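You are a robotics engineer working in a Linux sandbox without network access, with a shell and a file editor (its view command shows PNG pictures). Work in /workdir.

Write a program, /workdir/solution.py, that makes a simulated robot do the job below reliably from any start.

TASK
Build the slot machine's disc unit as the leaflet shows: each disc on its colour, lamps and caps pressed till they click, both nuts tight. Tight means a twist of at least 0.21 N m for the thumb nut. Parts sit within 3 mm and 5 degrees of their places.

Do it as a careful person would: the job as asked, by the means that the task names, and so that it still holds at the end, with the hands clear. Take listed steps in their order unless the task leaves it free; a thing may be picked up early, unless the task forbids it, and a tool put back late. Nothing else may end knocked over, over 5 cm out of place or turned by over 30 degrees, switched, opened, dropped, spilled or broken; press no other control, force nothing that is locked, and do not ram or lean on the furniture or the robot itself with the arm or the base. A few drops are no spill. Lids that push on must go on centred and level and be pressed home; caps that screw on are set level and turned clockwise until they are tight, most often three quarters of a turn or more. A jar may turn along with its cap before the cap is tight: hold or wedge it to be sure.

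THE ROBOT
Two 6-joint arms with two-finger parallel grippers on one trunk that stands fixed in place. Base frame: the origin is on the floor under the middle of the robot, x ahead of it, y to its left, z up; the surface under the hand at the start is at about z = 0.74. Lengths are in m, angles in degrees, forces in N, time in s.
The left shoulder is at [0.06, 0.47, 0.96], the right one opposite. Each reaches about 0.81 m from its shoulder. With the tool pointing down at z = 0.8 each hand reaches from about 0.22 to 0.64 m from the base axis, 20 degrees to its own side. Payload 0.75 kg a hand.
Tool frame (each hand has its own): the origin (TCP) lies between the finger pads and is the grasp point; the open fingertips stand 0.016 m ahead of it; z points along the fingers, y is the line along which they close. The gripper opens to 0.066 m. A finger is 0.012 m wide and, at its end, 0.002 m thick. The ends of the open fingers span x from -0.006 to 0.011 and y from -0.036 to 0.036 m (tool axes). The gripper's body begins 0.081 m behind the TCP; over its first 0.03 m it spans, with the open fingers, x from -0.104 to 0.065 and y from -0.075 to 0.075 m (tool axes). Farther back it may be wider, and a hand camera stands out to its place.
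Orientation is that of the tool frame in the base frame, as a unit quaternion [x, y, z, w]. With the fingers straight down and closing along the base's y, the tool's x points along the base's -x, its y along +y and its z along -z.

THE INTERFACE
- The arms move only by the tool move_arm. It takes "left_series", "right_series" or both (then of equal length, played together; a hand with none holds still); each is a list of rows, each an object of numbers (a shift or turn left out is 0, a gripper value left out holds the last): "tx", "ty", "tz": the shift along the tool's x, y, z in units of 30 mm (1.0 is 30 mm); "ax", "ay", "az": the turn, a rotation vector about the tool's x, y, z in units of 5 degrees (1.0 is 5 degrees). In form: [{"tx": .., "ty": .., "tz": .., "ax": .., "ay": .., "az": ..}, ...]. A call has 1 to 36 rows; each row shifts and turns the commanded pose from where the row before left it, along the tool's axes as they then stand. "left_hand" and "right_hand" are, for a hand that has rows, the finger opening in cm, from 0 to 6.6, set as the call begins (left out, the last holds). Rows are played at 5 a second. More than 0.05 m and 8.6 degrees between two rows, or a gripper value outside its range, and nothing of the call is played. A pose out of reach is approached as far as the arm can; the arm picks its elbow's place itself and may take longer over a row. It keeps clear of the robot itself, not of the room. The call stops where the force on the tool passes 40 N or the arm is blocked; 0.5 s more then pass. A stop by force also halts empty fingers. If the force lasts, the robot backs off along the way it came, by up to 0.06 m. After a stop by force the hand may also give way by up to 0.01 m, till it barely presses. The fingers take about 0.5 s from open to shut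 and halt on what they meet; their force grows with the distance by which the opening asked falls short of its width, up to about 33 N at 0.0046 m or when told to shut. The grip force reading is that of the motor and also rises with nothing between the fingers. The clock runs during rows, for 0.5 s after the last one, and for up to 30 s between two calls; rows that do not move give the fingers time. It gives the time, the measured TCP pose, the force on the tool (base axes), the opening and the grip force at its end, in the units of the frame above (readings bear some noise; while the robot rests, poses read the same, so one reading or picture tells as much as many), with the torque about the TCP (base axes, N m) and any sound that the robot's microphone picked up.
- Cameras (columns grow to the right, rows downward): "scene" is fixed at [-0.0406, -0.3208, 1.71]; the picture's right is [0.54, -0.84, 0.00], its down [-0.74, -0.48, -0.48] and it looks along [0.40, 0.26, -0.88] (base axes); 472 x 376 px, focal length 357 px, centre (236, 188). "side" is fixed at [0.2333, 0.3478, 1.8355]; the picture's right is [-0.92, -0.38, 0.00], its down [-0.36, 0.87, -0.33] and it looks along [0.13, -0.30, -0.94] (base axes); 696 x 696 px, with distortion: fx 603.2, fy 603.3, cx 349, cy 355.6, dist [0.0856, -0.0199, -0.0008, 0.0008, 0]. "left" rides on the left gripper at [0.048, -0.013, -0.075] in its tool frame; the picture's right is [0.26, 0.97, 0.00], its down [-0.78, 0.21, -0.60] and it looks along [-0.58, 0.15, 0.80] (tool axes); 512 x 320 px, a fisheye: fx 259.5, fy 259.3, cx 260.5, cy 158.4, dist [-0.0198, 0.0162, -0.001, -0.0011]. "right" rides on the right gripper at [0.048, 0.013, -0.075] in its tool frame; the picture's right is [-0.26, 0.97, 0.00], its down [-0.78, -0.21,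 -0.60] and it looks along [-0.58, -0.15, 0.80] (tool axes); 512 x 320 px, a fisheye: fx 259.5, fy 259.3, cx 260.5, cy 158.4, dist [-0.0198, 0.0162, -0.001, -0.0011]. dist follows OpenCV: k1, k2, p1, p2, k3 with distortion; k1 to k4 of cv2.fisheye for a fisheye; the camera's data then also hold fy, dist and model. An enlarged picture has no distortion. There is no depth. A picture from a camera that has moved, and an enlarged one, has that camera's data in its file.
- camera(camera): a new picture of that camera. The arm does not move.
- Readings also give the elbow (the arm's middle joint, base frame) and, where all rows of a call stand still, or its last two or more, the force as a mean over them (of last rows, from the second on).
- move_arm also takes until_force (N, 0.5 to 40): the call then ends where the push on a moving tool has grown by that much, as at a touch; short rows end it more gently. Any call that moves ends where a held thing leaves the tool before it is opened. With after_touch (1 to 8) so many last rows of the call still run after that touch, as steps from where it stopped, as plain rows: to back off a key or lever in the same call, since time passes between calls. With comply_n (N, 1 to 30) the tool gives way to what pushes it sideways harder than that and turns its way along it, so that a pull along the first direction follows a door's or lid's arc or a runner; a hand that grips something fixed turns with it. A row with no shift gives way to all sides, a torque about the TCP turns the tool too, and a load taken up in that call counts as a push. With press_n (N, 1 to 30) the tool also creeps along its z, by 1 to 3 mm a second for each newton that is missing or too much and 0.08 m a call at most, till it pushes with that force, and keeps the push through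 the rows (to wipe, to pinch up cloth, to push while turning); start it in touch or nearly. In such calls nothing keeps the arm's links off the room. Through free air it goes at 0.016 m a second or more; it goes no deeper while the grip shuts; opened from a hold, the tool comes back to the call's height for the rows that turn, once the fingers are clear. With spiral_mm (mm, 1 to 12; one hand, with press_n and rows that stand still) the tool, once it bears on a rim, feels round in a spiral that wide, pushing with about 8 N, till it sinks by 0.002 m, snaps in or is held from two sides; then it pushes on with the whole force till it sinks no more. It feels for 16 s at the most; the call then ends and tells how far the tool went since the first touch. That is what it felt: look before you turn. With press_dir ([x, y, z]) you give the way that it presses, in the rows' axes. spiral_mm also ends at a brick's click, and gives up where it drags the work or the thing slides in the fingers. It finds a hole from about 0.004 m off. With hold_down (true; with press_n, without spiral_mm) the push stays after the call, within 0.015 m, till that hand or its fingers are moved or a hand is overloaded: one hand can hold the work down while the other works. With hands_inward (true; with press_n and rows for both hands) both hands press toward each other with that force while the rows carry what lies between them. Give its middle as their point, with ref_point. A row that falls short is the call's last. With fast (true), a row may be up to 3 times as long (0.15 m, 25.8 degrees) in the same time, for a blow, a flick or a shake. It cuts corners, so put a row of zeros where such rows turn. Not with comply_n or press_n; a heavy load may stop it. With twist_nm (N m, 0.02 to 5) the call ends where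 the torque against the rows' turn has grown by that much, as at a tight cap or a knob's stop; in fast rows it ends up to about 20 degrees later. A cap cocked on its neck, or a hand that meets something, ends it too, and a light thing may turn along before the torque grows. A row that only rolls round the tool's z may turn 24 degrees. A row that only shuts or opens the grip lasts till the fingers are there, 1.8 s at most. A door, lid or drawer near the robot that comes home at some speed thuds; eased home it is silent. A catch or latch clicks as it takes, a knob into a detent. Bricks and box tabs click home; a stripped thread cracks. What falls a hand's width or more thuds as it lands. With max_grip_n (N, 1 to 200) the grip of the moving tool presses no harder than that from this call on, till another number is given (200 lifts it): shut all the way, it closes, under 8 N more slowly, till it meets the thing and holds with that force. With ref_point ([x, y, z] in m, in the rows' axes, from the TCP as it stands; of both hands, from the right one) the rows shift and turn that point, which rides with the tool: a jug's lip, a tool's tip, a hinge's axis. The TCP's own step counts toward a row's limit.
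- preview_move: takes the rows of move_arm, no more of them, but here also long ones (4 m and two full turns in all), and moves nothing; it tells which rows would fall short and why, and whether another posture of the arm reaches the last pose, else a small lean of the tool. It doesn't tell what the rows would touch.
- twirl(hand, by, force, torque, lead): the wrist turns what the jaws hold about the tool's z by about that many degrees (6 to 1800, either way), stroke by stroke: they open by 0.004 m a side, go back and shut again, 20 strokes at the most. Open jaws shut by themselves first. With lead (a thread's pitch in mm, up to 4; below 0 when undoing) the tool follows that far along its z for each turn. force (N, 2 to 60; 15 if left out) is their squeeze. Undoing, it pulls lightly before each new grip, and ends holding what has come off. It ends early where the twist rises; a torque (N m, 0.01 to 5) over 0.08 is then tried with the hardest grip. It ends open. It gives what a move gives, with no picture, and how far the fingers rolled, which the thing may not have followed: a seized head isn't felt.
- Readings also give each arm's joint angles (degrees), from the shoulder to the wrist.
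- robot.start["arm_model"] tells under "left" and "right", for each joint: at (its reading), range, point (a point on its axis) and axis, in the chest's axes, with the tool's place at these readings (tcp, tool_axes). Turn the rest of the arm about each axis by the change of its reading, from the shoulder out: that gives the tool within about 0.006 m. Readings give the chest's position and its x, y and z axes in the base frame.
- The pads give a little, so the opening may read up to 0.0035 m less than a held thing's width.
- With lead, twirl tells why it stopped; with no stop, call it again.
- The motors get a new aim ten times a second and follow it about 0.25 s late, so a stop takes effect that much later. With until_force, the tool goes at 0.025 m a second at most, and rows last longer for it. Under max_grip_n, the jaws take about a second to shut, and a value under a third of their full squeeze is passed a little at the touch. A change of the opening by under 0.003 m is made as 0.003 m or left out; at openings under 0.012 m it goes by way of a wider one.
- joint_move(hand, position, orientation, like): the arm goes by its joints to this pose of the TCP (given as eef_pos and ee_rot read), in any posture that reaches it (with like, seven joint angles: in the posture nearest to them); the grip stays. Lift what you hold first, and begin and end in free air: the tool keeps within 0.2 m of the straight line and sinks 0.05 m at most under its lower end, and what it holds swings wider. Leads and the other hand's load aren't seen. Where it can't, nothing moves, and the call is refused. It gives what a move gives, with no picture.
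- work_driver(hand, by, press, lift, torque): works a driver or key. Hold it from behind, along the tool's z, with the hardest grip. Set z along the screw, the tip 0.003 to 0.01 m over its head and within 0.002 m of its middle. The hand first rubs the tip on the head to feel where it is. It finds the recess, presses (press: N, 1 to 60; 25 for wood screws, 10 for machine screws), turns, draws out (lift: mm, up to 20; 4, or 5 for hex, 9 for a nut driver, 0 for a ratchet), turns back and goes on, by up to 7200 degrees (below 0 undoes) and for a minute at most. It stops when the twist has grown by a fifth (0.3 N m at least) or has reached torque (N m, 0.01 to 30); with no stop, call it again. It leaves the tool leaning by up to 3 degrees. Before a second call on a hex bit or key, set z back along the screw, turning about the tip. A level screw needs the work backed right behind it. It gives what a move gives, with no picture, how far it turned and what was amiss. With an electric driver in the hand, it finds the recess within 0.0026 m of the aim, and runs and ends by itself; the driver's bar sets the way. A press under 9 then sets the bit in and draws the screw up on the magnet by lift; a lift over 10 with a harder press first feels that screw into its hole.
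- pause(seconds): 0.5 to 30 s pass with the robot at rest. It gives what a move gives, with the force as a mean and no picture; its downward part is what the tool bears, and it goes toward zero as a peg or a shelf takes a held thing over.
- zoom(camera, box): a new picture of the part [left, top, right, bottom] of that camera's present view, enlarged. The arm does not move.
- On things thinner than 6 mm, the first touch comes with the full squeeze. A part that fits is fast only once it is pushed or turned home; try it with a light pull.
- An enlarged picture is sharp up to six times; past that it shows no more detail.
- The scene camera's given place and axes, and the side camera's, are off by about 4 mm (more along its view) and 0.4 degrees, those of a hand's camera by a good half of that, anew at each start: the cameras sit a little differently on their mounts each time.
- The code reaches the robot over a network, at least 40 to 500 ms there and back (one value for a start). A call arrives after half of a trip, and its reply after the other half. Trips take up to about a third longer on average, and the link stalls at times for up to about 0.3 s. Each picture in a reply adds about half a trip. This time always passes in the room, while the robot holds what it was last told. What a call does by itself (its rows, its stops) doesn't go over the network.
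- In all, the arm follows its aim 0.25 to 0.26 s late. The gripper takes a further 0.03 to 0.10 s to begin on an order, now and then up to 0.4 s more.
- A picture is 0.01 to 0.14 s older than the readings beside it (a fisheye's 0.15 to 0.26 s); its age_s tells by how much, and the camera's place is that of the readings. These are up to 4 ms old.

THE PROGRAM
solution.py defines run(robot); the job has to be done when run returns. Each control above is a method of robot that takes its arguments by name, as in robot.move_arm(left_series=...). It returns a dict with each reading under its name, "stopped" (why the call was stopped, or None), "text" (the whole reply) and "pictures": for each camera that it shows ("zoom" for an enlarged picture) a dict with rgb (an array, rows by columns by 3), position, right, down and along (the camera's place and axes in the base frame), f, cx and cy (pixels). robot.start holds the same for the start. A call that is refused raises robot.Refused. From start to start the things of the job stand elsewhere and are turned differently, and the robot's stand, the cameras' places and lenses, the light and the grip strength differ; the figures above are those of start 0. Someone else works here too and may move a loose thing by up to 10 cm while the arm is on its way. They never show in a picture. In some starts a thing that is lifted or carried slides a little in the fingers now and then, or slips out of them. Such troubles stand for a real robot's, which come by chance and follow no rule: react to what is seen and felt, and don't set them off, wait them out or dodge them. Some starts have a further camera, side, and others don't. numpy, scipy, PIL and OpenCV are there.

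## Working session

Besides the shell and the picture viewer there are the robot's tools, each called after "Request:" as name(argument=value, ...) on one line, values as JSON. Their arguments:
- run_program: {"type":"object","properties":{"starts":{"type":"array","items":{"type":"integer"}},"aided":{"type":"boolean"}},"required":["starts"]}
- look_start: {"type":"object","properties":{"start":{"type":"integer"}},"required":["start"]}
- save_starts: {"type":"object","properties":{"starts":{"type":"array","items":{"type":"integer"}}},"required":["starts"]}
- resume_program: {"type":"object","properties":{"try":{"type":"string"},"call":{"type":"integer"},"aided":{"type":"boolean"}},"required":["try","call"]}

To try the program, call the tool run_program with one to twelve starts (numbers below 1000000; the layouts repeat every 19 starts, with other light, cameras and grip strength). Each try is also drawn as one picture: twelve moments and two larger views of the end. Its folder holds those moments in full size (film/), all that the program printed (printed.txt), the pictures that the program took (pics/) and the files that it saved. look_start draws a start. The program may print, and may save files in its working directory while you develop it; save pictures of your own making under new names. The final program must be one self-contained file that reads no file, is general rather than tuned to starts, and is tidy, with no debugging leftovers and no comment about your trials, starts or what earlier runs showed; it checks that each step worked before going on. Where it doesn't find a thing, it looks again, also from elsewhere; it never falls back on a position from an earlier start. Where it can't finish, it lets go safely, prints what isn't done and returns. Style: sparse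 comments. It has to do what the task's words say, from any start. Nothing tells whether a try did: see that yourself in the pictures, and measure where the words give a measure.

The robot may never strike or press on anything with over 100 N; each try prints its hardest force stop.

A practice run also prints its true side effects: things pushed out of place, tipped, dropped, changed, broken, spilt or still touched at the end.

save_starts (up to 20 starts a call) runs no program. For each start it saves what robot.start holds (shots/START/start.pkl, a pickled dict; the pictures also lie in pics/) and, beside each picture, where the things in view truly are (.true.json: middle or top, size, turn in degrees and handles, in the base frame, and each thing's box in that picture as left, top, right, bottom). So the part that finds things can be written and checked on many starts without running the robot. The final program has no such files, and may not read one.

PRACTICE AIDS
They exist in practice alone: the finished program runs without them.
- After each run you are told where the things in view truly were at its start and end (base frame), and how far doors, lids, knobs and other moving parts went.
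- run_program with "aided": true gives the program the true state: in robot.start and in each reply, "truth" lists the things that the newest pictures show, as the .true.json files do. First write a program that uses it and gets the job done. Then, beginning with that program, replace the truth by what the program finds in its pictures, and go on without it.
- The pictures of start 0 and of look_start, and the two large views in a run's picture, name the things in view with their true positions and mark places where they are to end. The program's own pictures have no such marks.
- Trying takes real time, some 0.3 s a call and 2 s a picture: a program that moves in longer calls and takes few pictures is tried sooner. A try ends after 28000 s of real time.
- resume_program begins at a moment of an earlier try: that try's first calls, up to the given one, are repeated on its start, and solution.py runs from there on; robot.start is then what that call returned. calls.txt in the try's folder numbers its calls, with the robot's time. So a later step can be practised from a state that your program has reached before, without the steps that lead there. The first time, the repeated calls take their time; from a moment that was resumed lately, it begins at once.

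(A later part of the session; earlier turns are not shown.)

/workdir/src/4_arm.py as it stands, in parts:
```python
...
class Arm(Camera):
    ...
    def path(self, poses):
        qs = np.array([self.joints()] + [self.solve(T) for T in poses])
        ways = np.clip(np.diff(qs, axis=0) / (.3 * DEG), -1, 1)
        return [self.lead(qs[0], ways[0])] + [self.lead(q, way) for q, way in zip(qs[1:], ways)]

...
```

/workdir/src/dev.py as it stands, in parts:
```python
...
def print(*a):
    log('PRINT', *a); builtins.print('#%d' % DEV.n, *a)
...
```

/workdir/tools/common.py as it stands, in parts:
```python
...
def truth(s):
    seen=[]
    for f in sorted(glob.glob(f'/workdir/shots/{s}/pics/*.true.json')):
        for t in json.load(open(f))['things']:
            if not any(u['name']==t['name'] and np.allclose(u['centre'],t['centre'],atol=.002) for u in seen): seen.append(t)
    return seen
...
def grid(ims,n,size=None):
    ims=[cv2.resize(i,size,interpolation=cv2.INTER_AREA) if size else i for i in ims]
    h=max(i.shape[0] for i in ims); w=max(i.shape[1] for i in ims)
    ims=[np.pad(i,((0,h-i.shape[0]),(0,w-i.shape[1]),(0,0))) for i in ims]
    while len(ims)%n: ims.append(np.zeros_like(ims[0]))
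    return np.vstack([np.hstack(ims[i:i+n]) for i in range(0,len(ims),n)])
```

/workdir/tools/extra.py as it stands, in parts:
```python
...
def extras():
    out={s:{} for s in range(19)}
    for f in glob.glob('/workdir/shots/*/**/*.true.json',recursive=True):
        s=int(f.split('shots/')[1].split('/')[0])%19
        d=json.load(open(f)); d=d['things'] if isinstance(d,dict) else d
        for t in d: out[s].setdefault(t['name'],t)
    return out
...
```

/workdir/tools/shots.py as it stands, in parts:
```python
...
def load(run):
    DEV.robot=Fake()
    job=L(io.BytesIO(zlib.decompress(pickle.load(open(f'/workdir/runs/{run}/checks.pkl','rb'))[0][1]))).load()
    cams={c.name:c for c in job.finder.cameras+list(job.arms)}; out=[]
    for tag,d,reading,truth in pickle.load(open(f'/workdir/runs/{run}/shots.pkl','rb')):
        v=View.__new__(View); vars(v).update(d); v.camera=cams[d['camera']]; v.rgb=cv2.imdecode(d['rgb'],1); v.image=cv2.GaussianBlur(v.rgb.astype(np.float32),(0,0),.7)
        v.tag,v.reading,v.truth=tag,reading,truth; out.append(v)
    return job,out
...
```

```bash
cd /workdir && cat src/dev.py; cat tools/x_drop2.py; cat tools/extra.py; cat build.sh; ls tools
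```

```text
import pickle, time, traceback, io, zlib, base64, builtins
np.set_printoptions(precision=1, suppress=True, linewidth=200)
U = np.array([1e3] * 3 + [57.3] * 3)
DEV = SimpleNamespace(n=0, t=0, calls=[], truth=None, depth=0, checks={})
TRUE_NAMES = {'chassis': 'disc chassis', 'bar': 'window bar', 'disc': 'fruit disc', 'lamp': 'lamp', 'cap': 'hub cap', 'spacer': 'spacer', 'nut': 'thumb nut'}
TRUE_MID = {'chassis': .009, 'bar': .003, 'disc': .015, 'lamp': .009, 'cap': .008, 'spacer': .014, 'nut': .0073}
class Spy:
    def __init__(s, robot): s.r = robot; s.start = robot.start; s.Refused = robot.Refused
    def __getattr__(s, name):
        def call(**k):
            DEV.n += 1
            if DEV.n > globals().get('MOST_CALLS', 3500): raise RuntimeError('too many calls')
            try: r = getattr(s.r, name)(**k)
            except s.Refused as e: log('REFUSED', name, e); raise
            if r.get('truth'): DEV.truth = r['truth']
            DEV.t = r.get('t', DEV.t)
            odd = {a: b for a, b in r.items() if b and a not in ('text', 't', 'pictures', 'truth', 'taken') and not a.startswith(('left_', 'right_', 'chest')) and 'joints allow' not in a and 'times; it has' not in a and 'stops so far' not in a}
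            if odd: log('ODD', name, odd)
            if 'out of reach' in r['text']: log('ODD out of reach')
            if name != 'zoom': DEV.calls.append((DEV.n, name, k, {a: b for a, b in r.items() if a not in ('pictures', 'text', 'truth')}))
            return r
        return call
def log(*a):
    with open('log.txt', 'a') as f: builtins.print('#%d t%.0f' % (DEV.n, DEV.t), ' ' * DEV.depth, *a, file=f)
def print(*a):
    log('PRINT', *a); builtins.print('#%d' % DEV.n, *a)
def off_truth(thing, T):
    name = thing.kind.name
    things = DEV.truth['things'] if isinstance(DEV.truth, dict) else DEV.truth
    c = [t for t in things or [] if t['name'] == TRUE_NAMES.get(name)]
    if not c: return ''
    mid = apply(T, (0, 0, TRUE_MID[name]))
    t = min(c, key=lambda t: norm(mid - t['centre']))
    return 'err %s z %.3f tilt %.1f/%s' % ((mid - t['centre']) * 1e3, t['centre'][2], lean(T) / DEG, t.get('tilt'))
_match = World.match
def match(self, view, thing, doubt=None, blocked=True):
    f = _match(self, view, thing, doubt, blocked)
    if f.count:
        log('fit', thing, '%.2f n%d s%.1f' % (f.score, f.count, f.surprise), f.x * U, off_truth(thing, view.pose() @ f.M))
        if not hasattr(view, 'drawn'): view.drawn = np.ascontiguousarray((255 * (view.rgb[..., ::-1] / 255.) ** .8).astype(np.uint8))
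        shape = thing.kind.face if thing.kind.face and thing.upright() else thing.kind.shape
        P, uv, nn, tone, _ = visible_edges(view, shape, f.M, self.blocker(view, thing) if blocked else None)
        if not len(P): return f
        m, cl = nearest_edges(view, uv, nn, tone, 2.5)
        for p, g in zip(uv, (cl > .35) & (abs(m) < 1)): cv2.circle(view.drawn, tuple(int(v) for v in np.rint(p.clip(-999, 999) * 8)), 4, (0, 255, 0) if g else (0, 0, 255), -1, cv2.LINE_AA, 3)
        cv2.imwrite('v%04d.jpg' % view.n, view.drawn)
    elif f.total or thing.parent is None or isinstance(thing.parent, Arm): log('fit', thing, 'nothing', f.total)
    return f
World.match = match
_view = View.__init__
def view_init(self, *a):
    _view(self, *a); self.n = DEV.n
    if DEV.n: cv2.imwrite('v%04d.jpg' % self.n, self.rgb[..., ::-1])
View.__init__ = view_init
_approach = approach
def approach(goals, *a, **k):
    n = DEV.n; ok = _approach(goals, *a, **k)
    log('approach', (DEV.n - n) // 3, ok, *[(apply(arm.pose(), p) - apply(T, p)) * 1e3 for arm, (T, p) in goals.items()])
    return ok
def show(a):
    if isinstance(a, Arm): return a.name
    if isinstance(a, float): return '%.3g' % a
    if isinstance(a, np.ndarray): return str(a * 1e3) if a.ndim == 1 else 'T'
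    if callable(a) or isinstance(a, dict): return '.'
    return str(a).replace('mm along the chassis', '')
def state(job):
    return ' '.join('%s w%.1f g%.0f F%s Mz%.2f h%.1f' % (arm.name[0], arm['grip_width'] * 1e3, arm['grasp_force'], arm['force'], arm.twist(), job.height(arm.load.place())) for arm in job.arms if arm.load)
def traced(name):
    f = getattr(Job, name)
    def g(self, *a, **k):
        log('>' + name, *map(show, a)); DEV.depth += 1
        try: r = f(self, *a, **k)
        finally: DEV.depth -= 1
        log('<' + name, '' if r is None else show(r), state(self))
        return r
    setattr(Job, name, g)
for _n in 'survey calibrate mount pick grasp close_on set_down thread lower press push_home see_seated carry_bar thread_bar wind tighten regrip let_go shift_bar grasp_bar'.split():
    if hasattr(Job, _n): traced(_n)
_bear = Arm.bear
def bear(self, force):
    z = self.pose()[:3, 3]; r = _bear(self, force); log('bear %.0f' % force, self['force'], (self.pose()[:3, 3] - z) * 1e3); return r
Arm.bear = bear
class Saver(pickle.Pickler):
    def persistent_id(s, o):
        if isinstance(o, Spy): return 'robot'
        if isinstance(o, Kind) and o.name.upper() in globals(): return o.name.upper()
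        if isinstance(o, type) and globals().get(o.__name__) is o: return o.__name__
        if isinstance(o, np.ndarray) and o.ndim == 3: return 'none'
class Loader(pickle.Unpickler):
    def persistent_load(s, i): return DEV.robot if i == 'robot' else None if i == 'none' else globals()[i]
_attempt = Job.attempt
def attempt(self, step, *a):
    if a:
        i = self.seats.index(a[0])
        b = io.BytesIO(); Saver(b).dump(self); DEV.checks[i] = (DEV.n, zlib.compress(b.getvalue())); log('CHECK seat', i, 'call', DEV.n)
        if i >= globals().get('STOP_AT', 99): return False
    return _attempt(self, step, *a)
Job.attempt = attempt
_run = run
def run(robot):
    t = time.process_time(); DEV.robot = Spy(robot)
    try:
        if 'RESUME' in globals():
            i, DEV.n, blob = RESUME[min(RESUME, key=lambda t: abs(t - robot.start['t']))]
            job = Loader(io.BytesIO(zlib.decompress(base64.b64decode(blob)))).load()
            job.world.reading = robot.start if 'left_eef_pos' in robot.start else job.world.reading
            if 'resumed' in globals(): return resumed(job, i)
            left = job.seats[i:]
            while left and job.attempt(job.mount, left[0]): left.pop(0)
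            job.free_hands(); print('left', len(left))
        else: _run(DEV.robot)
    except Exception: print(traceback.format_exc()); raise
    finally:
        pickle.dump(DEV.calls, open('calls.pkl', 'wb')); pickle.dump(DEV.checks, open('checks.pkl', 'wb')); log('cpu', time.process_time() - t)

DROPPED = set()
_thread = Job.thread
def thread(self, arm, seat):
    i = self.seats.index(seat)
    rng = np.random.default_rng(int(abs(self.world.robot.start['pictures']['scene']['position'][0]) * 1e6) + i)
    if i not in DROPPED and rng.random() < DROP_P.get(seat.kind.name, .5):
        DROPPED.add(i); part = arm.load
        here = part.place(); spot = here + (self.point(seat.x, seat.y, 0) - here) * rng.uniform(.1, .85)
        T = arm.in_reach(tool_at(spot, arm.bearing(spot), arm.tilt), .57)
        T = arm.in_reach(raised(T, arm.clear_height(T) + .005 - T[2, 3]), .57) @ move(np.r_[0, 0, 0, rng.uniform(-.3, .3, 2) * (.3 if part.kind is DISC else 1), 0])
        arm.travel(T); arm.grip(.05); arm.grip(0); log('DROP', part, part.place() * 1e3)
        raise Failed('test drop')
    return _thread(self, arm, seat)
Job.thread = thread
_righting = righting
def righting(arms, part, *a):
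    t = time.process_time(); p = _righting(arms, part, *a); held = part.pose()[:3, 2] @ p.take
    log('RIGHT', part, part.place() * 1e3, 'cost %.0f %s tilts %.0f %.0f y%.0f -> %.0f' % (p.cost, p.arm.name, -np.arcsin(p.take[2, 0]) / DEG, -np.arcsin(p.give[2, 0]) / DEG, abs(held[1]), np.arccos(p.give[2, :3] @ held) / DEG), p.shelf * 1e3, off_truth(part, part.pose()), 'cpu%.0f' % (time.process_time() - t))
    return p
def _run(robot):
    job = Job(robot)
    if job.attempt(job.survey):
        print('FAILED SEATS', [i for i, seat in enumerate(job.seats[:LAST]) if not job.attempt(job.mount, seat)])
    job.free_hands()
_att = Job.attempt
def attempt(self, step, *a):
    global MOST_CALLS
    MOST_CALLS = DEV.n + 450
    try: return _att(self, step, *a)
    except RuntimeError: print('GAVE UP'); MOST_CALLS += 100; self.free_hands(); return False
    finally: MOST_CALLS = DEV.n + 100
Job.attempt = attempt
def _run(robot):
    job = Job(robot); bad = []
    if job.attempt(job.survey):
        for i, seat in enumerate(job.seats[:LAST]):
            if seat.kind not in [job.seats[j].kind for j in bad] and not job.attempt(job.mount, seat): bad.append(i)
            if bad and bad[-1] not in (0, 1, 2, 6, 7, 8): break
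    job.free_hands(); print('FAILED SEATS', bad)

def print(*a):
    log('PRINT', *a)
    if 'FAILED' in str(a) or 'Traceback' in str(a): builtins.print(*a, 'drops', len(DROPPED))
import json,glob,numpy as np
def extras():
    out={s:{} for s in range(19)}
    for f in glob.glob('/workdir/shots/*/**/*.true.json',recursive=True):
        s=int(f.split('shots/')[1].split('/')[0])%19
        d=json.load(open(f)); d=d['things'] if isinstance(d,dict) else d
        for t in d: out[s].setdefault(t['name'],t)
    return out
if __name__=='__main__':
    for s,T in extras().items():
        print(s,[(n,t.get('centre'),t.get('yaw'),t.get('size')) for n,t in T.items() if n not in ('disc chassis','fruit disc','lamp','hub cap','spacer','thumb nut','window bar','wooden rest')])
#!/bin/sh
cd /workdir; cat src/[1-9]_*.py "$@" > solution.py; python3 -c "import solution"
bias.py
cal.pkl
cal.py
calls.py
common.py
ed.py
exp1.py
exp2.py
exp20.py
exp3.py
exp4.py
exp5.py
exp6.py
exp7.py
exp8.py
extra.py
l.sh
lag.py
modes.py
nutpics.py
nuts.py
p.py
plan.py
plan2.py
resume.py
scores.py
sheet.py
shots.py
stiff.py
surv.py
tries.py
troubles.sh
v.py
x_drop.py
x_drop2.py
```

```bash
cd /workdir && cat tools/sheet.py; python3 tools/sheet.py 041; python3 tools/extra.py; cat tools/common.py tools/surv.py tools/plan.py; ls runs | tail -30
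```

```text
"""first and last film frames side by side, cropped round the chassis"""
import sys,glob,cv2,numpy as np
rows=[]
for d in sorted(glob.glob(f'/workdir/runs/{sys.argv[1]}_*')):
    fs=sorted(glob.glob(d+'/film/*.png')); ims=[cv2.imread(f) for f in fs]
    early=np.max(ims[:4],0); last=ims[-1]
    h=cv2.cvtColor(last,cv2.COLOR_BGR2HSV); g=((h[...,0]>45)&(h[...,0]<85)&(h[...,1]>90)&(h[...,2]>50)).astype(np.float32)
    y,x=np.unravel_index(cv2.GaussianBlur(g,(0,0),8).argmax(),g.shape)
    crop=lambda im:cv2.resize(cv2.getRectSubPix(im,(100,110),(float(x),float(y))),(200,220),interpolation=cv2.INTER_CUBIC)
    t=np.hstack([crop(early),crop(last)]); cv2.putText(t,d[-4:],(2,14),0,.5,(255,0,255),2); rows.append(t)
while len(rows)%3: rows.append(rows[0]*0)
cv2.imwrite('/tmp/v.png',np.vstack([np.hstack(rows[i:i+3]) for i in range(0,len(rows),3)]))
0 []
1 []
2 []
3 []
4 []
5 [('parts tray', [0.442, -0.298, 0.746], -89.0, [0.19, 0.235, 0.012])]
6 [('parts tray', [0.525, -0.413, 0.746], -90.0, [0.19, 0.235, 0.012])]
7 [('parts tray', [0.402, -0.338, 0.746], -103.0, [0.19, 0.235, 0.012])]
8 []
9 []
10 []
11 []
12 []
13 []
14 []
15 [('parts tray', [0.272, -0.375, 0.746], -92.0, [0.19, 0.235, 0.012])]
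16 []
17 []
18 []
import json,pickle,glob,numpy as np,cv2
def truth(s):
    seen=[]
    for f in sorted(glob.glob(f'/workdir/shots/{s}/pics/*.true.json')):
        for t in json.load(open(f))['things']:
            if not any(u['name']==t['name'] and np.allclose(u['centre'],t['centre'],atol=.002) for u in seen): seen.append(t)
    return seen
def start(s): return pickle.load(open(f'/workdir/shots/{s}/start.pkl','rb'))
def grid(ims,n,size=None):
    ims=[cv2.resize(i,size,interpolation=cv2.INTER_AREA) if size else i for i in ims]
    h=max(i.shape[0] for i in ims); w=max(i.shape[1] for i in ims)
    ims=[np.pad(i,((0,h-i.shape[0]),(0,w-i.shape[1]),(0,0))) for i in ims]
    while len(ims)%n: ims.append(np.zeros_like(ims[0]))
    return np.vstack([np.hstack(ims[i:i+n]) for i in range(0,len(ims),n)])
import sys; sys.path[:0]=['/workdir/tools','/workdir']
from common import *
from solution import *
class Fake:
    def __init__(s, start): s.start = start
def load(run):
    out, st = pickle.load(open(f'/workdir/runs/{run}/views.pkl','rb'))
    w = World(Fake(st)); cams = {'left': Arm(w,'left'), 'right': Arm(w,'right'), 'scene': Camera(w,'scene')}
    vs = []
    for cam, key, p, tr in out:
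        p = dict(p); p['rgb'] = cv2.imdecode(p['rgb'], 1); vs.append(View(cams[cam], p))
    return w, vs
import sys, time; sys.path[:0]=['/workdir/tools','/workdir']
from common import *
import solution as S
from solution import *
class Fake:
    class Refused(Exception): pass
    def __init__(s, start): s.start = start
NAMES={'disc chassis':CHASSIS,'window bar':BAR,'fruit disc':DISC,'lamp':LAMP,'hub cap':CAP,'spacer':SPACER,'thumb nut':NUT}
def make(s):
    job=Job(Fake(start(s)))
    for t in truth(s):
        k=NAMES.get(t['name'])
        if not k: continue
        th=[m for m in job.finder.missing if m.kind is k][0]
        th.reset(pose(rz(t['yaw']*DEG),(*t['centre'][:2],k.ground)),sigmas(1,.1))
        job.finder.missing.remove(th); job.world.things.append(th)
    job.rest.reset(job.bar.pose(),sigmas(1,.1)); job.world.things.append(job.rest)
    for seat,c in zip(job.seats[3:6],COLOURS): seat.colour=c
    return job
if __name__=='__main__':
  for s in map(int,sys.argv[1:]):
    job=make(s); out=[]
    if job.finder.missing: print(s,'missing',*map(str,job.finder.missing))
    def pick(arm,part,tilt):
        out.append('%s%+.0f(%.0f)'%(arm.name[0],tilt/DEG,best_yaw(arm,part,part.place(),tilt)[0])); arm.load=part; arm.tilt=tilt
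        if part.place()[2]<REST_Z: job.vacated.append(part.place())
    def set_down(arm,spot):
        out.append('>%.2f,%.2f,%.0f>'%(spot[0],spot[1],spot[2]*1e3-740)); arm.load.reset(pose(p=spot),sigmas(1,.1)); arm.load=None
    job.pick,job.set_down=pick,set_down
    t0=time.process_time(); worst=0
    for seat in job.seats:
        t1=time.process_time()
        out.append(' |'+seat.kind.name[:2]+' ')
        try:
            if seat.kind is BAR:
                bar=job.bar; flip=np.pi*(bar.pose()[:3,0]@job.chassis.pose()[:3,0]<0)
                if apply(bar.pose(),[(.185,0,0),(-.185,0,0)])[:,0].min()<STAND_X+.052:
                    for arm in job.arms:
                        c,G=job.bar_grip(arm,0,[bar.pose()],24); out.append('shift%s[%.0f,%.0f](%.0f)'%(arm.name[0],G[0,2]/DEG,G[1,2]/DEG,c))
                    bar.reset(bar.pose()@pose(p=(0,.024*np.sign(bar.pose()[0,1]),0)),sigmas(1,.1))
                for arm in job.arms:
                    c,G=job.bar_grip(arm,BAR_GRIP_X,(bar.pose(),job.bar_on_studs(BAR_SEAT,flip)),15); out.append('%s[%.0f,%.0f](%.0f)'%(arm.name[0],G[0,2]/DEG,G[1,2]/DEG,c))
                bar.reset(inv(job.chassis.pose())@job.bar_on_studs(BAR_SEAT,flip),sigmas(1,.1),job.chassis)
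            else:
                arm=job.fetch(seat); seat.part=arm.load; arm.load=None
                foot=job.point(seat.x,seat.y,seat.z)
                out.append('(%.0f)'%(best_span(arm,foot,arm.tilt) if seat.kind is NUT else best_yaw(arm,seat.part,foot,arm.tilt,.012))[0])
                seat.part.reset(pose(p=np.array([seat.x,seat.y,seat.z])*MM),sigmas(1,.1),job.chassis)
        except Exception as e: out.append('FAIL '+repr(e))
        worst=max(worst,time.process_time()-t1)
    print(s,'cpu %.1f/%.1f'%(time.process_time()-t0,worst),''.join(out))
036_start1021
036_start1022
036_start1023
037_start1022
038_start1022
039_start1017
039_start1019
039_start1022
039_start1038
039_start1041
039_start1057
039_start1060
039_start1079
040_start1019
040_start1022
041_start1024
041_start1025
041_start1026
041_start1027
041_start1028
041_start1029
041_start1030
041_start1031
041_start1032
041_start1033
041_start1034
041_start1035
042_start1027
043_start1027
044_start1027
```

View /tmp/v.png

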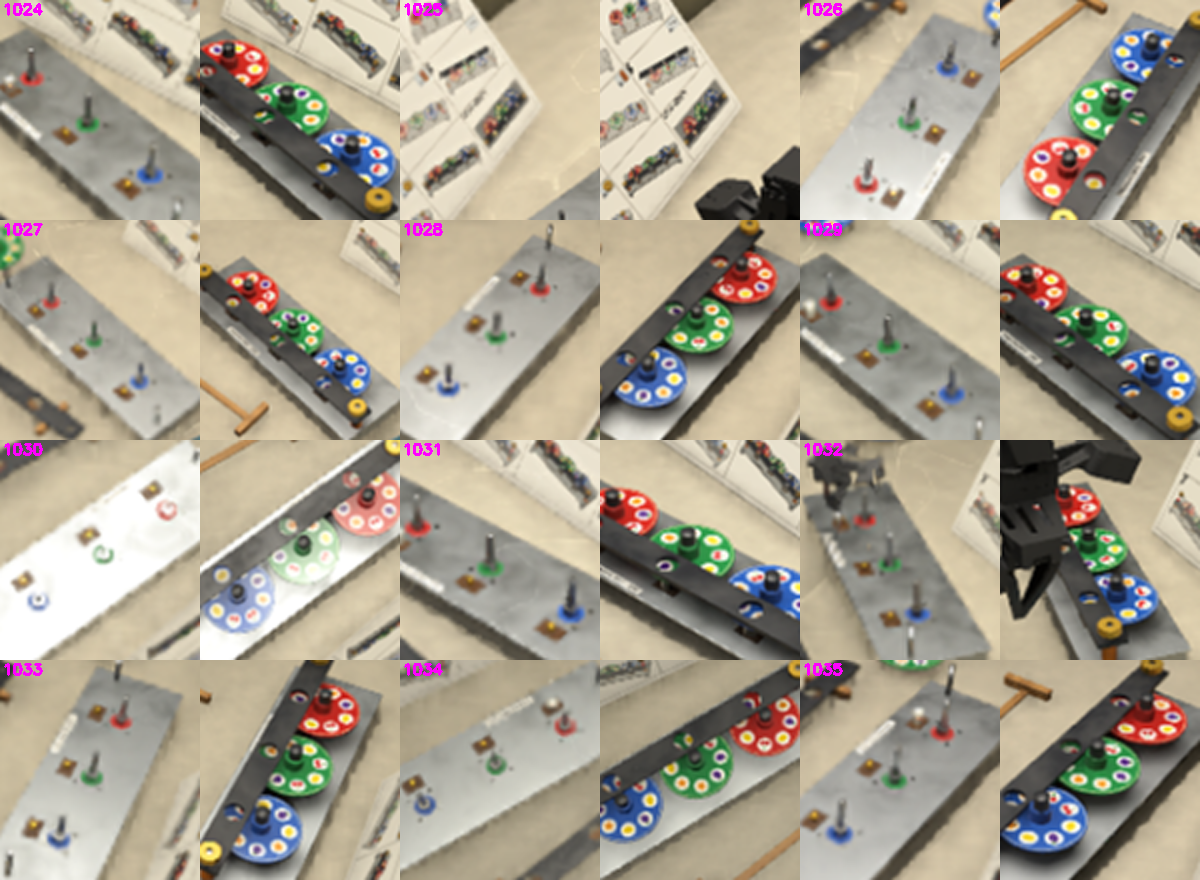

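```bash
cd /workdir && python3 - <<'E'
import cv2,glob,numpy as np
fs=sorted(glob.glob('runs/041_start1025/film/*.png'))
ims=[cv2.imread(f) for f in (fs[0],fs[1],fs[-1])]
cv2.imwrite('/tmp/v.png',np.hstack(ims))
E
ls runs/*/views.pkl 2>/dev/null | head -30; ls runs/041_start1035/pics | head -30; cat tools/p.py
```

```text
runs/019_start100/views.pkl
runs/019_start103/views.pkl
runs/019_start106/views.pkl
runs/019_start107/views.pkl
runs/019_start110/views.pkl
runs/019_start113/views.pkl
000_left.json
000_left.png
000_right.json
000_right.png
000_scene.json
000_scene.png
000_side.json
000_side.png
003_zoom.json
003_zoom.png
004_zoom.json
004_zoom.png
007_zoom.json
007_zoom.png
009_zoom.json
009_zoom.png
012_zoom.json
012_zoom.png
014_zoom.json
014_zoom.png
018_zoom.json
018_zoom.png
020_zoom.json
020_zoom.png
023_zoom.json
023_zoom.png
025_zoom.json
025_zoom.png
029_left.json
029_left.png
import sys, glob; sys.path[:0]=['/workdir/tools']
from common import *
ims=[]
for a in sys.argv[2:]:
    run,ns=a.split(':')
    for n in ns.split(','):
        im=cv2.imread(glob.glob(f'/workdir/runs/{run}/pics/{int(n):03d}_*.png')[0]); s=int(sys.argv[1])/max(im.shape[:2])
        im=cv2.resize(im,None,fx=s,fy=s,interpolation=cv2.INTER_AREA); cv2.putText(im,run[9:]+':'+n,(4,14),0,.5,(0,255,255),1)
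        ims.append(cv2.copyMakeBorder(im,0,int(sys.argv[1])-im.shape[0],0,int(sys.argv[1])-im.shape[1],0))
cv2.imwrite('/tmp/v.png',grid(ims,min(len(ims),1600//int(sys.argv[1]))))
```

View /tmp/v.png

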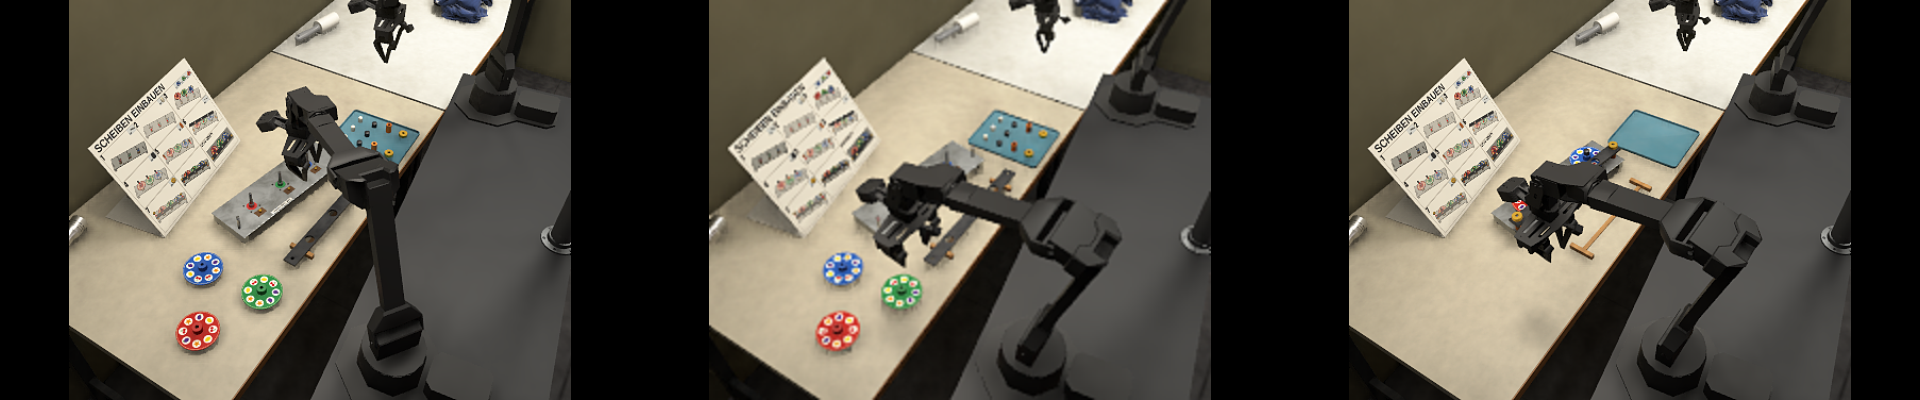

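```bash
cd /workdir; python3 - <<'E'
import cv2,glob,numpy as np,sys
sys.path.insert(0,'tools')
from common import grid
ims=[]
for d in sorted(glob.glob('runs/041_*')+glob.glob('runs/036_*'))[:20]:
    f=[f for f in sorted(glob.glob(d+'/pics/*_right.png'),key=lambda f:int(f.split('/')[-1].split('_')[0])) if '000_' not in f][0]
    im=cv2.imread(f); cv2.putText(im,d[-4:]+' '+f.split('/')[-1][:3],(4,24),0,.8,(0,255,255),2); ims.append(im)
cv2.imwrite('/tmp/v.png',grid(ims,4,(384,240)))
E
cat runs/041_start1035/pics/029_left.json
```

```text
{"position": [0.2827, 0.3451, 1.0763], "right": [-0.2991, 0.9542, 0.0098], "down": [0.8928, 0.2762, 0.3558], "along": [0.3368, 0.115, -0.9345], "f": 259.5, "cx": 260.5, "cy": 158.4, "fy": 259.3, "dist": [-0.0198, 0.0162, -0.001, -0.0011], "model": "fisheye", "age_s": 0.177}
```

View /tmp/v.png

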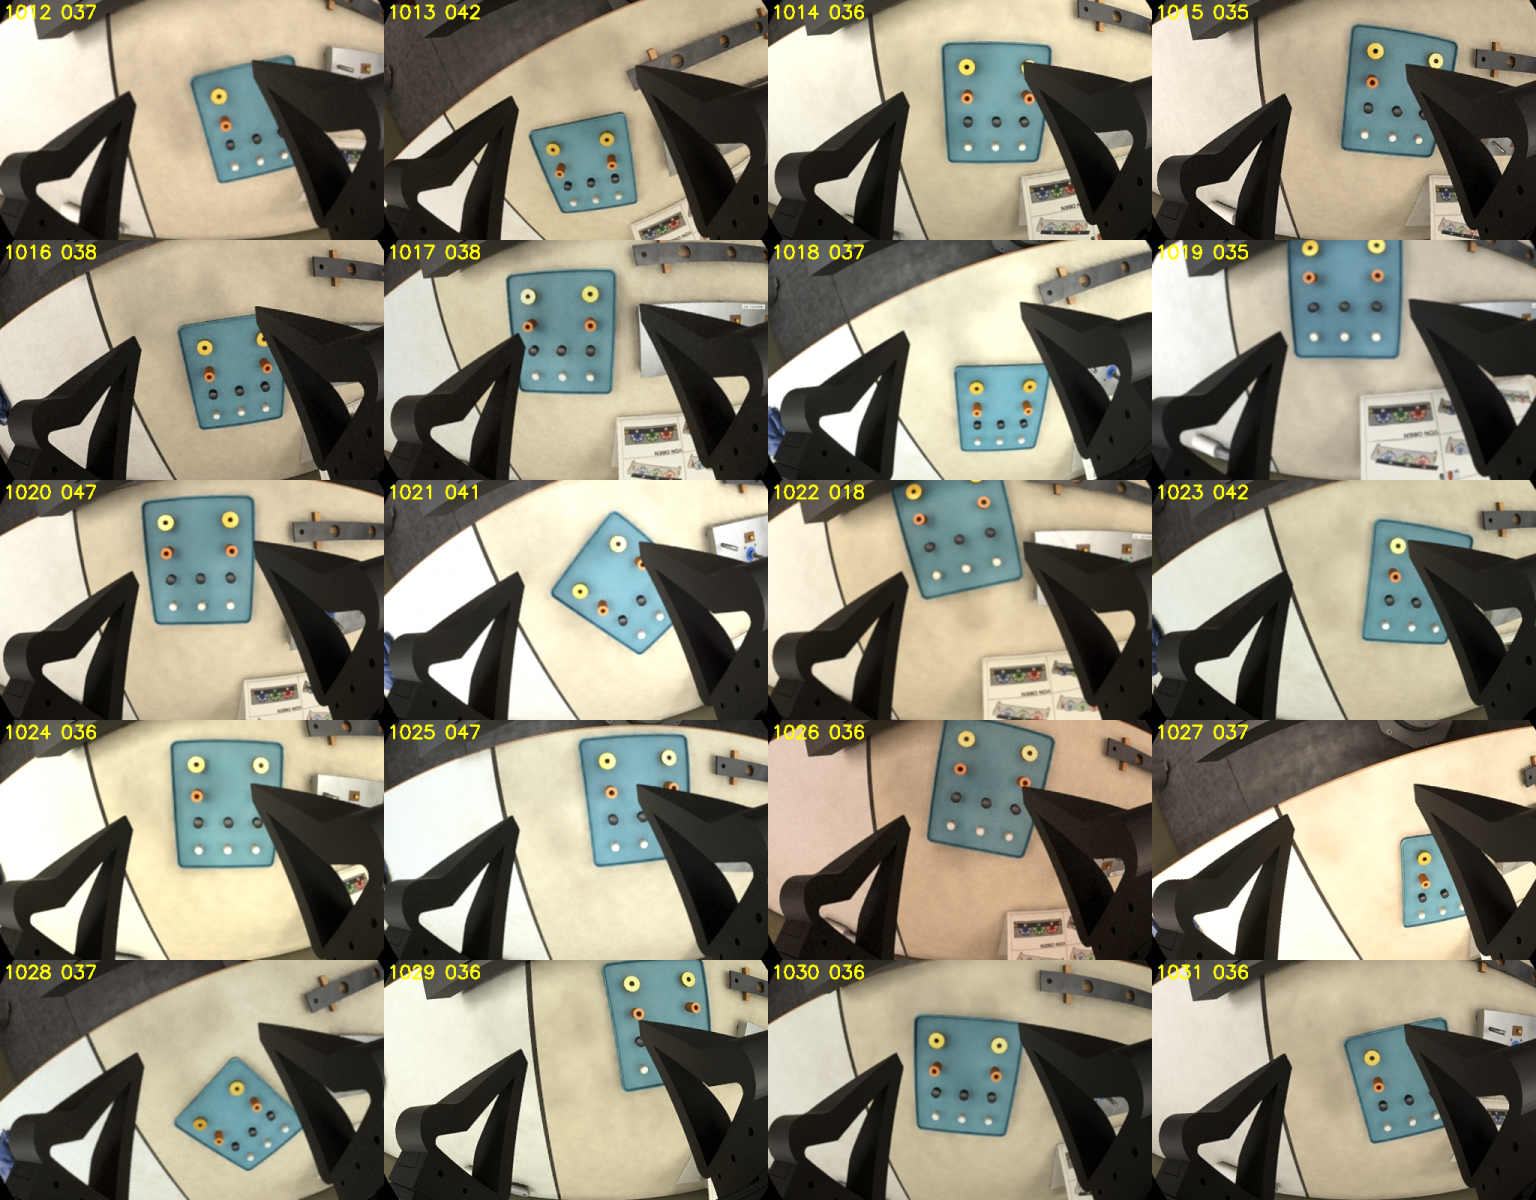

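```bash
cd /workdir && python3 - <<'E'
import glob,re,numpy as np,collections
W=collections.defaultdict(list)
for f in glob.glob('runs/03[0-9]_*/log.txt')+glob.glob('runs/02[47]_*/log.txt'):
    kind=None;last=None
    for l in open(f):
        m=re.search(r'>close_on \w+ (?:\w+ )?(lamp|cap|disc|spacer|nut)( 20)?',l)
        if m: kind=m.group(1)+(m.group(2) or '')
        m=re.search(r'<(close_on|grasp|thread|carry_bar|thread_bar) .*?[lr] w([\d.]+) g(\d+)',l)
        if m: W['bar' if 'bar' in m.group(1) else kind, m.group(1)].append(float(m.group(2)))
for k in sorted(W):
    v=np.array(W[k]); print(k,len(v),np.percentile(v,[0,2,10,50,90,98,100]).round(1), np.sort(v)[-6:])
E
python3 - <<'E'
import sys; sys.path[:0]=['/workdir/tools','/workdir']
from common import *
from extra import extras
import numpy as np
for s,T in extras().items():
    if 'parts tray' in T:
        t=T['parts tray']; a=np.radians(t['yaw']); R=np.array([[np.cos(a),-np.sin(a)],[np.sin(a),np.cos(a)]])
        print(s,sorted((u['name'][:3],*((np.array(u['centre'][:2])-t['centre'][:2])@R*1e3).round().astype(int).tolist()) for u in truth(s) if u['name'] in('lamp','hub cap','spacer','thumb nut')))
E
cat runs/041_start1035/printed.txt; grep -n -i "zoom" runs/041_start1035/calls.txt | tail -120 | awk -F'[: ]' '{printf "%s ", $2 $3}' | head -c 1500
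```

```text
('bar', 'carry_bar') 92 [ 0.   0.  35.3 35.5 35.7 35.7 35.9] [35.7 35.7 35.7 35.7 35.7 35.9]
('bar', 'thread_bar') 64 [35.3 35.3 35.4 35.5 35.7 35.7 35.9] [35.7 35.7 35.7 35.7 35.7 35.9]
('cap', 'close_on') 236 [15.1 15.5 15.6 15.8 16.1 16.2 16.4] [16.2 16.2 16.2 16.3 16.3 16.4]
('cap', 'grasp') 157 [15.1 15.5 15.6 15.8 16.1 16.2 16.4] [16.2 16.2 16.2 16.2 16.3 16.4]
('cap', 'thread') 168 [15.4 15.5 15.6 15.8 16.1 16.2 16.3] [16.2 16.2 16.2 16.2 16.3 16.3]
('disc', 'close_on') 210 [21.2 21.3 21.4 22.3 22.9 23.  23.1] [23.  23.  23.  23.  23.1 23.1]
('disc', 'grasp') 130 [21.2 21.2 21.4 22.2 22.9 23.  23. ] [22.9 22.9 23.  23.  23.  23. ]
('disc', 'thread') 171 [21.3 21.3 21.4 22.2 22.9 23.  23.1] [23.  23.  23.  23.  23.1 23.1]
('lamp', 'close_on') 246 [13.4 13.6 13.7 13.9 14.1 17.1 17.5] [17.1 17.1 17.1 17.2 17.5 17.5]
('lamp', 'grasp') 154 [13.4 13.6 13.7 13.9 14.2 17.1 17.5] [17.1 17.1 17.1 17.2 17.5 17.5]
('lamp', 'thread') 170 [13.4 13.6 13.7 13.9 14.1 14.2 14.3] [14.2 14.2 14.2 14.2 14.3 14.3]
('nut', 'close_on') 214 [14.6 14.6 26.2 26.7 27.  27.1 27.4] [27.1 27.1 27.1 27.3 27.4 27.4]
('nut', 'grasp') 145 [14.6 14.6 14.6 26.6 27.  27.1 27.4] [27.1 27.1 27.1 27.3 27.4 27.4]
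('nut', 'thread') 96 [26.2 26.2 26.3 26.6 27.  27.1 27.4] [27.1 27.1 27.1 27.1 27.1 27.4]
('nut 20', 'close_on') 891 [26.2 26.2 26.4 26.6 27.1 27.3 27.4] [27.3 27.3 27.4 27.4 27.4 27.4]
('spacer', 'close_on') 218 [15.6 15.7 15.8 16.4 16.8 17.1 27.7] [17.  17.1 17.1 17.2 27.7 27.7]
('spacer', 'grasp') 157 [15.6 15.6 15.8 16.4 16.8 17.  27.7] [17.  17.  17.  17.1 27.7 27.7]
('spacer', 'thread') 131 [15.7 15.8 15.8 16.2 16.8 16.9 17.1] [16.9 16.9 16.9 17.  17.  17.1]
5 [('hub', -53, 25), ('hub', -1, 25), ('hub', 51, 25), ('lam', -53, 75), ('lam', -1, 75), ('lam', 51, 75), ('spa', -52, -25), ('spa', 52, -25), ('thu', -52, -75), ('thu', 52, -75)]
6 [('hub', -52, 25), ('hub', 0, 25), ('hub', 52, 25), ('lam', -51, 75), ('lam', 1, 75), ('lam', 53, 75), ('spa', -52, -25), ('spa', 52, -25), ('thu', -52, -75), ('thu', 52, -75)]
7 [('hub', -52, 25), ('hub', 0, 25), ('hub', 52, 25), ('lam', -52, 74), ('lam', 0, 75), ('lam', 51, 75), ('spa', -52, -25), ('spa', 53, -25), ('thu', -51, -75), ('thu', 53, -75)]
15 [('hub', -52, 25), ('hub', 0, 25), ('hub', 52, 26), ('lam', -52, 75), ('lam', 0, 75), ('lam', 51, 76), ('spa', -51, -25), ('spa', 53, -24), ('thu', -51, -75), ('thu', 53, -74)]
Trouble: the green disc is not where it was
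Nut tightened with 0.34 N m.
Trouble: the nut has slipped
Trouble: something is in the way of the right hand
Trouble: something is in the way of the right hand
Trouble: something is in the way of the right hand
Nut tightened with 0.33 N m.
The disc unit is built.
122154.4 132162.4 140169.9 142174.9 147178.4 152188.2 159193.5 167201.0 170209.0 175212.7 180223.1 190231.0 198238.4 200243.4 204250.8 205253.3 207258.4 209264.5 217270.7 222281.2 232289.3 237293.0 245300.6 247305.6 255311.8 260322.5 264325.3 272332.8 275345.4 280349.0 285359.3 289362.1 296376.8 301380.4 306389.7 310392.6 317399.2 320408.8 325412.4 330423.3 337428.8 345435.0 353442.6 355447.1 360450.7 365459.6 372465.2 380472.9 382479.5 390485.7 395496.7 399499.4 406513.9 411517.7 416527.4 426535.3 435543.6 438551.6 443555.2 448563.9 452566.7 461575.0 463581.4 465586.4 472591.8 478596.2 484605.5 485605.8 497620.5 498620.8 511633.5 512633.9 515646.9 520650.6 525662.3 529665.0 536680.2 541683.8 546693.0 553698.3 560708.7 575738.5 593771.1 605797.5 617824.1 632853.0 644880.1 656904.5 668919.5 672928.0 677931.6 688950.7 689952.1 690953.6 691954.9 692955.1 693955.3 694955.5 696958.4 698962.9 704973.4 710984.1 715987.8 720999.8 7321017.9 7331019.4 7351023.3 7371027.9 7451034.0 7501047.5 7571053.2 7641065.1 7761093.1 7911122.7 8031148.7 8151175.5 8271200.5 8391225.7 8511252.0 8671270.5 
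```

```bash
cd /workdir && python3 - <<'E'
import glob,pickle,numpy as np
v=[]
for f in glob.glob('runs/03[39]_*/calls.pkl')+glob.glob('runs/02[47]_*/calls.pkl'):
    for n,name,k,r in pickle.load(open(f,'rb')):
        for a in('left','right'):
            if r.get(a+'_grasp_force',0)>14: v.append(r[a+'_grip_width']*1e3)
h,e=np.histogram(v,np.arange(-1,45,.5)); print([(float(a),int(b)) for a,b in zip(e,h) if b])
E
python3 tools/p.py 400 041_start1035:672,677,688,696,698,704,710,715
```

```text
[(0.0, 897), (13.0, 2), (13.5, 1553), (14.0, 1236), (14.5, 2), (15.0, 11), (15.5, 1948), (16.0, 1429), (16.5, 605), (17.0, 57), (17.5, 1), (18.5, 2), (19.0, 1), (20.5, 2), (21.0, 245), (21.5, 808), (22.0, 389), (22.5, 717), (23.0, 201), (23.5, 1), (24.0, 8), (24.5, 2), (25.0, 8), (25.5, 7), (26.0, 1745), (26.5, 3225), (27.0, 1607), (33.0, 2), (35.0, 292), (35.5, 1671)]Traceback (most recent call last):
  File "/workdir/tools/p.py", line 7, in <module>
    im=cv2.imread(glob.glob(f'/workdir/runs/{run}/pics/{int(n):03d}_*.png')[0]); s=int(sys.argv[1])/max(im.shape[:2])
                  ~~~~~~~~~~~~~~~~~~~~~~~~~~~~~~~~~~~~~~~~~~~~~~~~~~~~~~~~~^^^
IndexError: list index out of range
```

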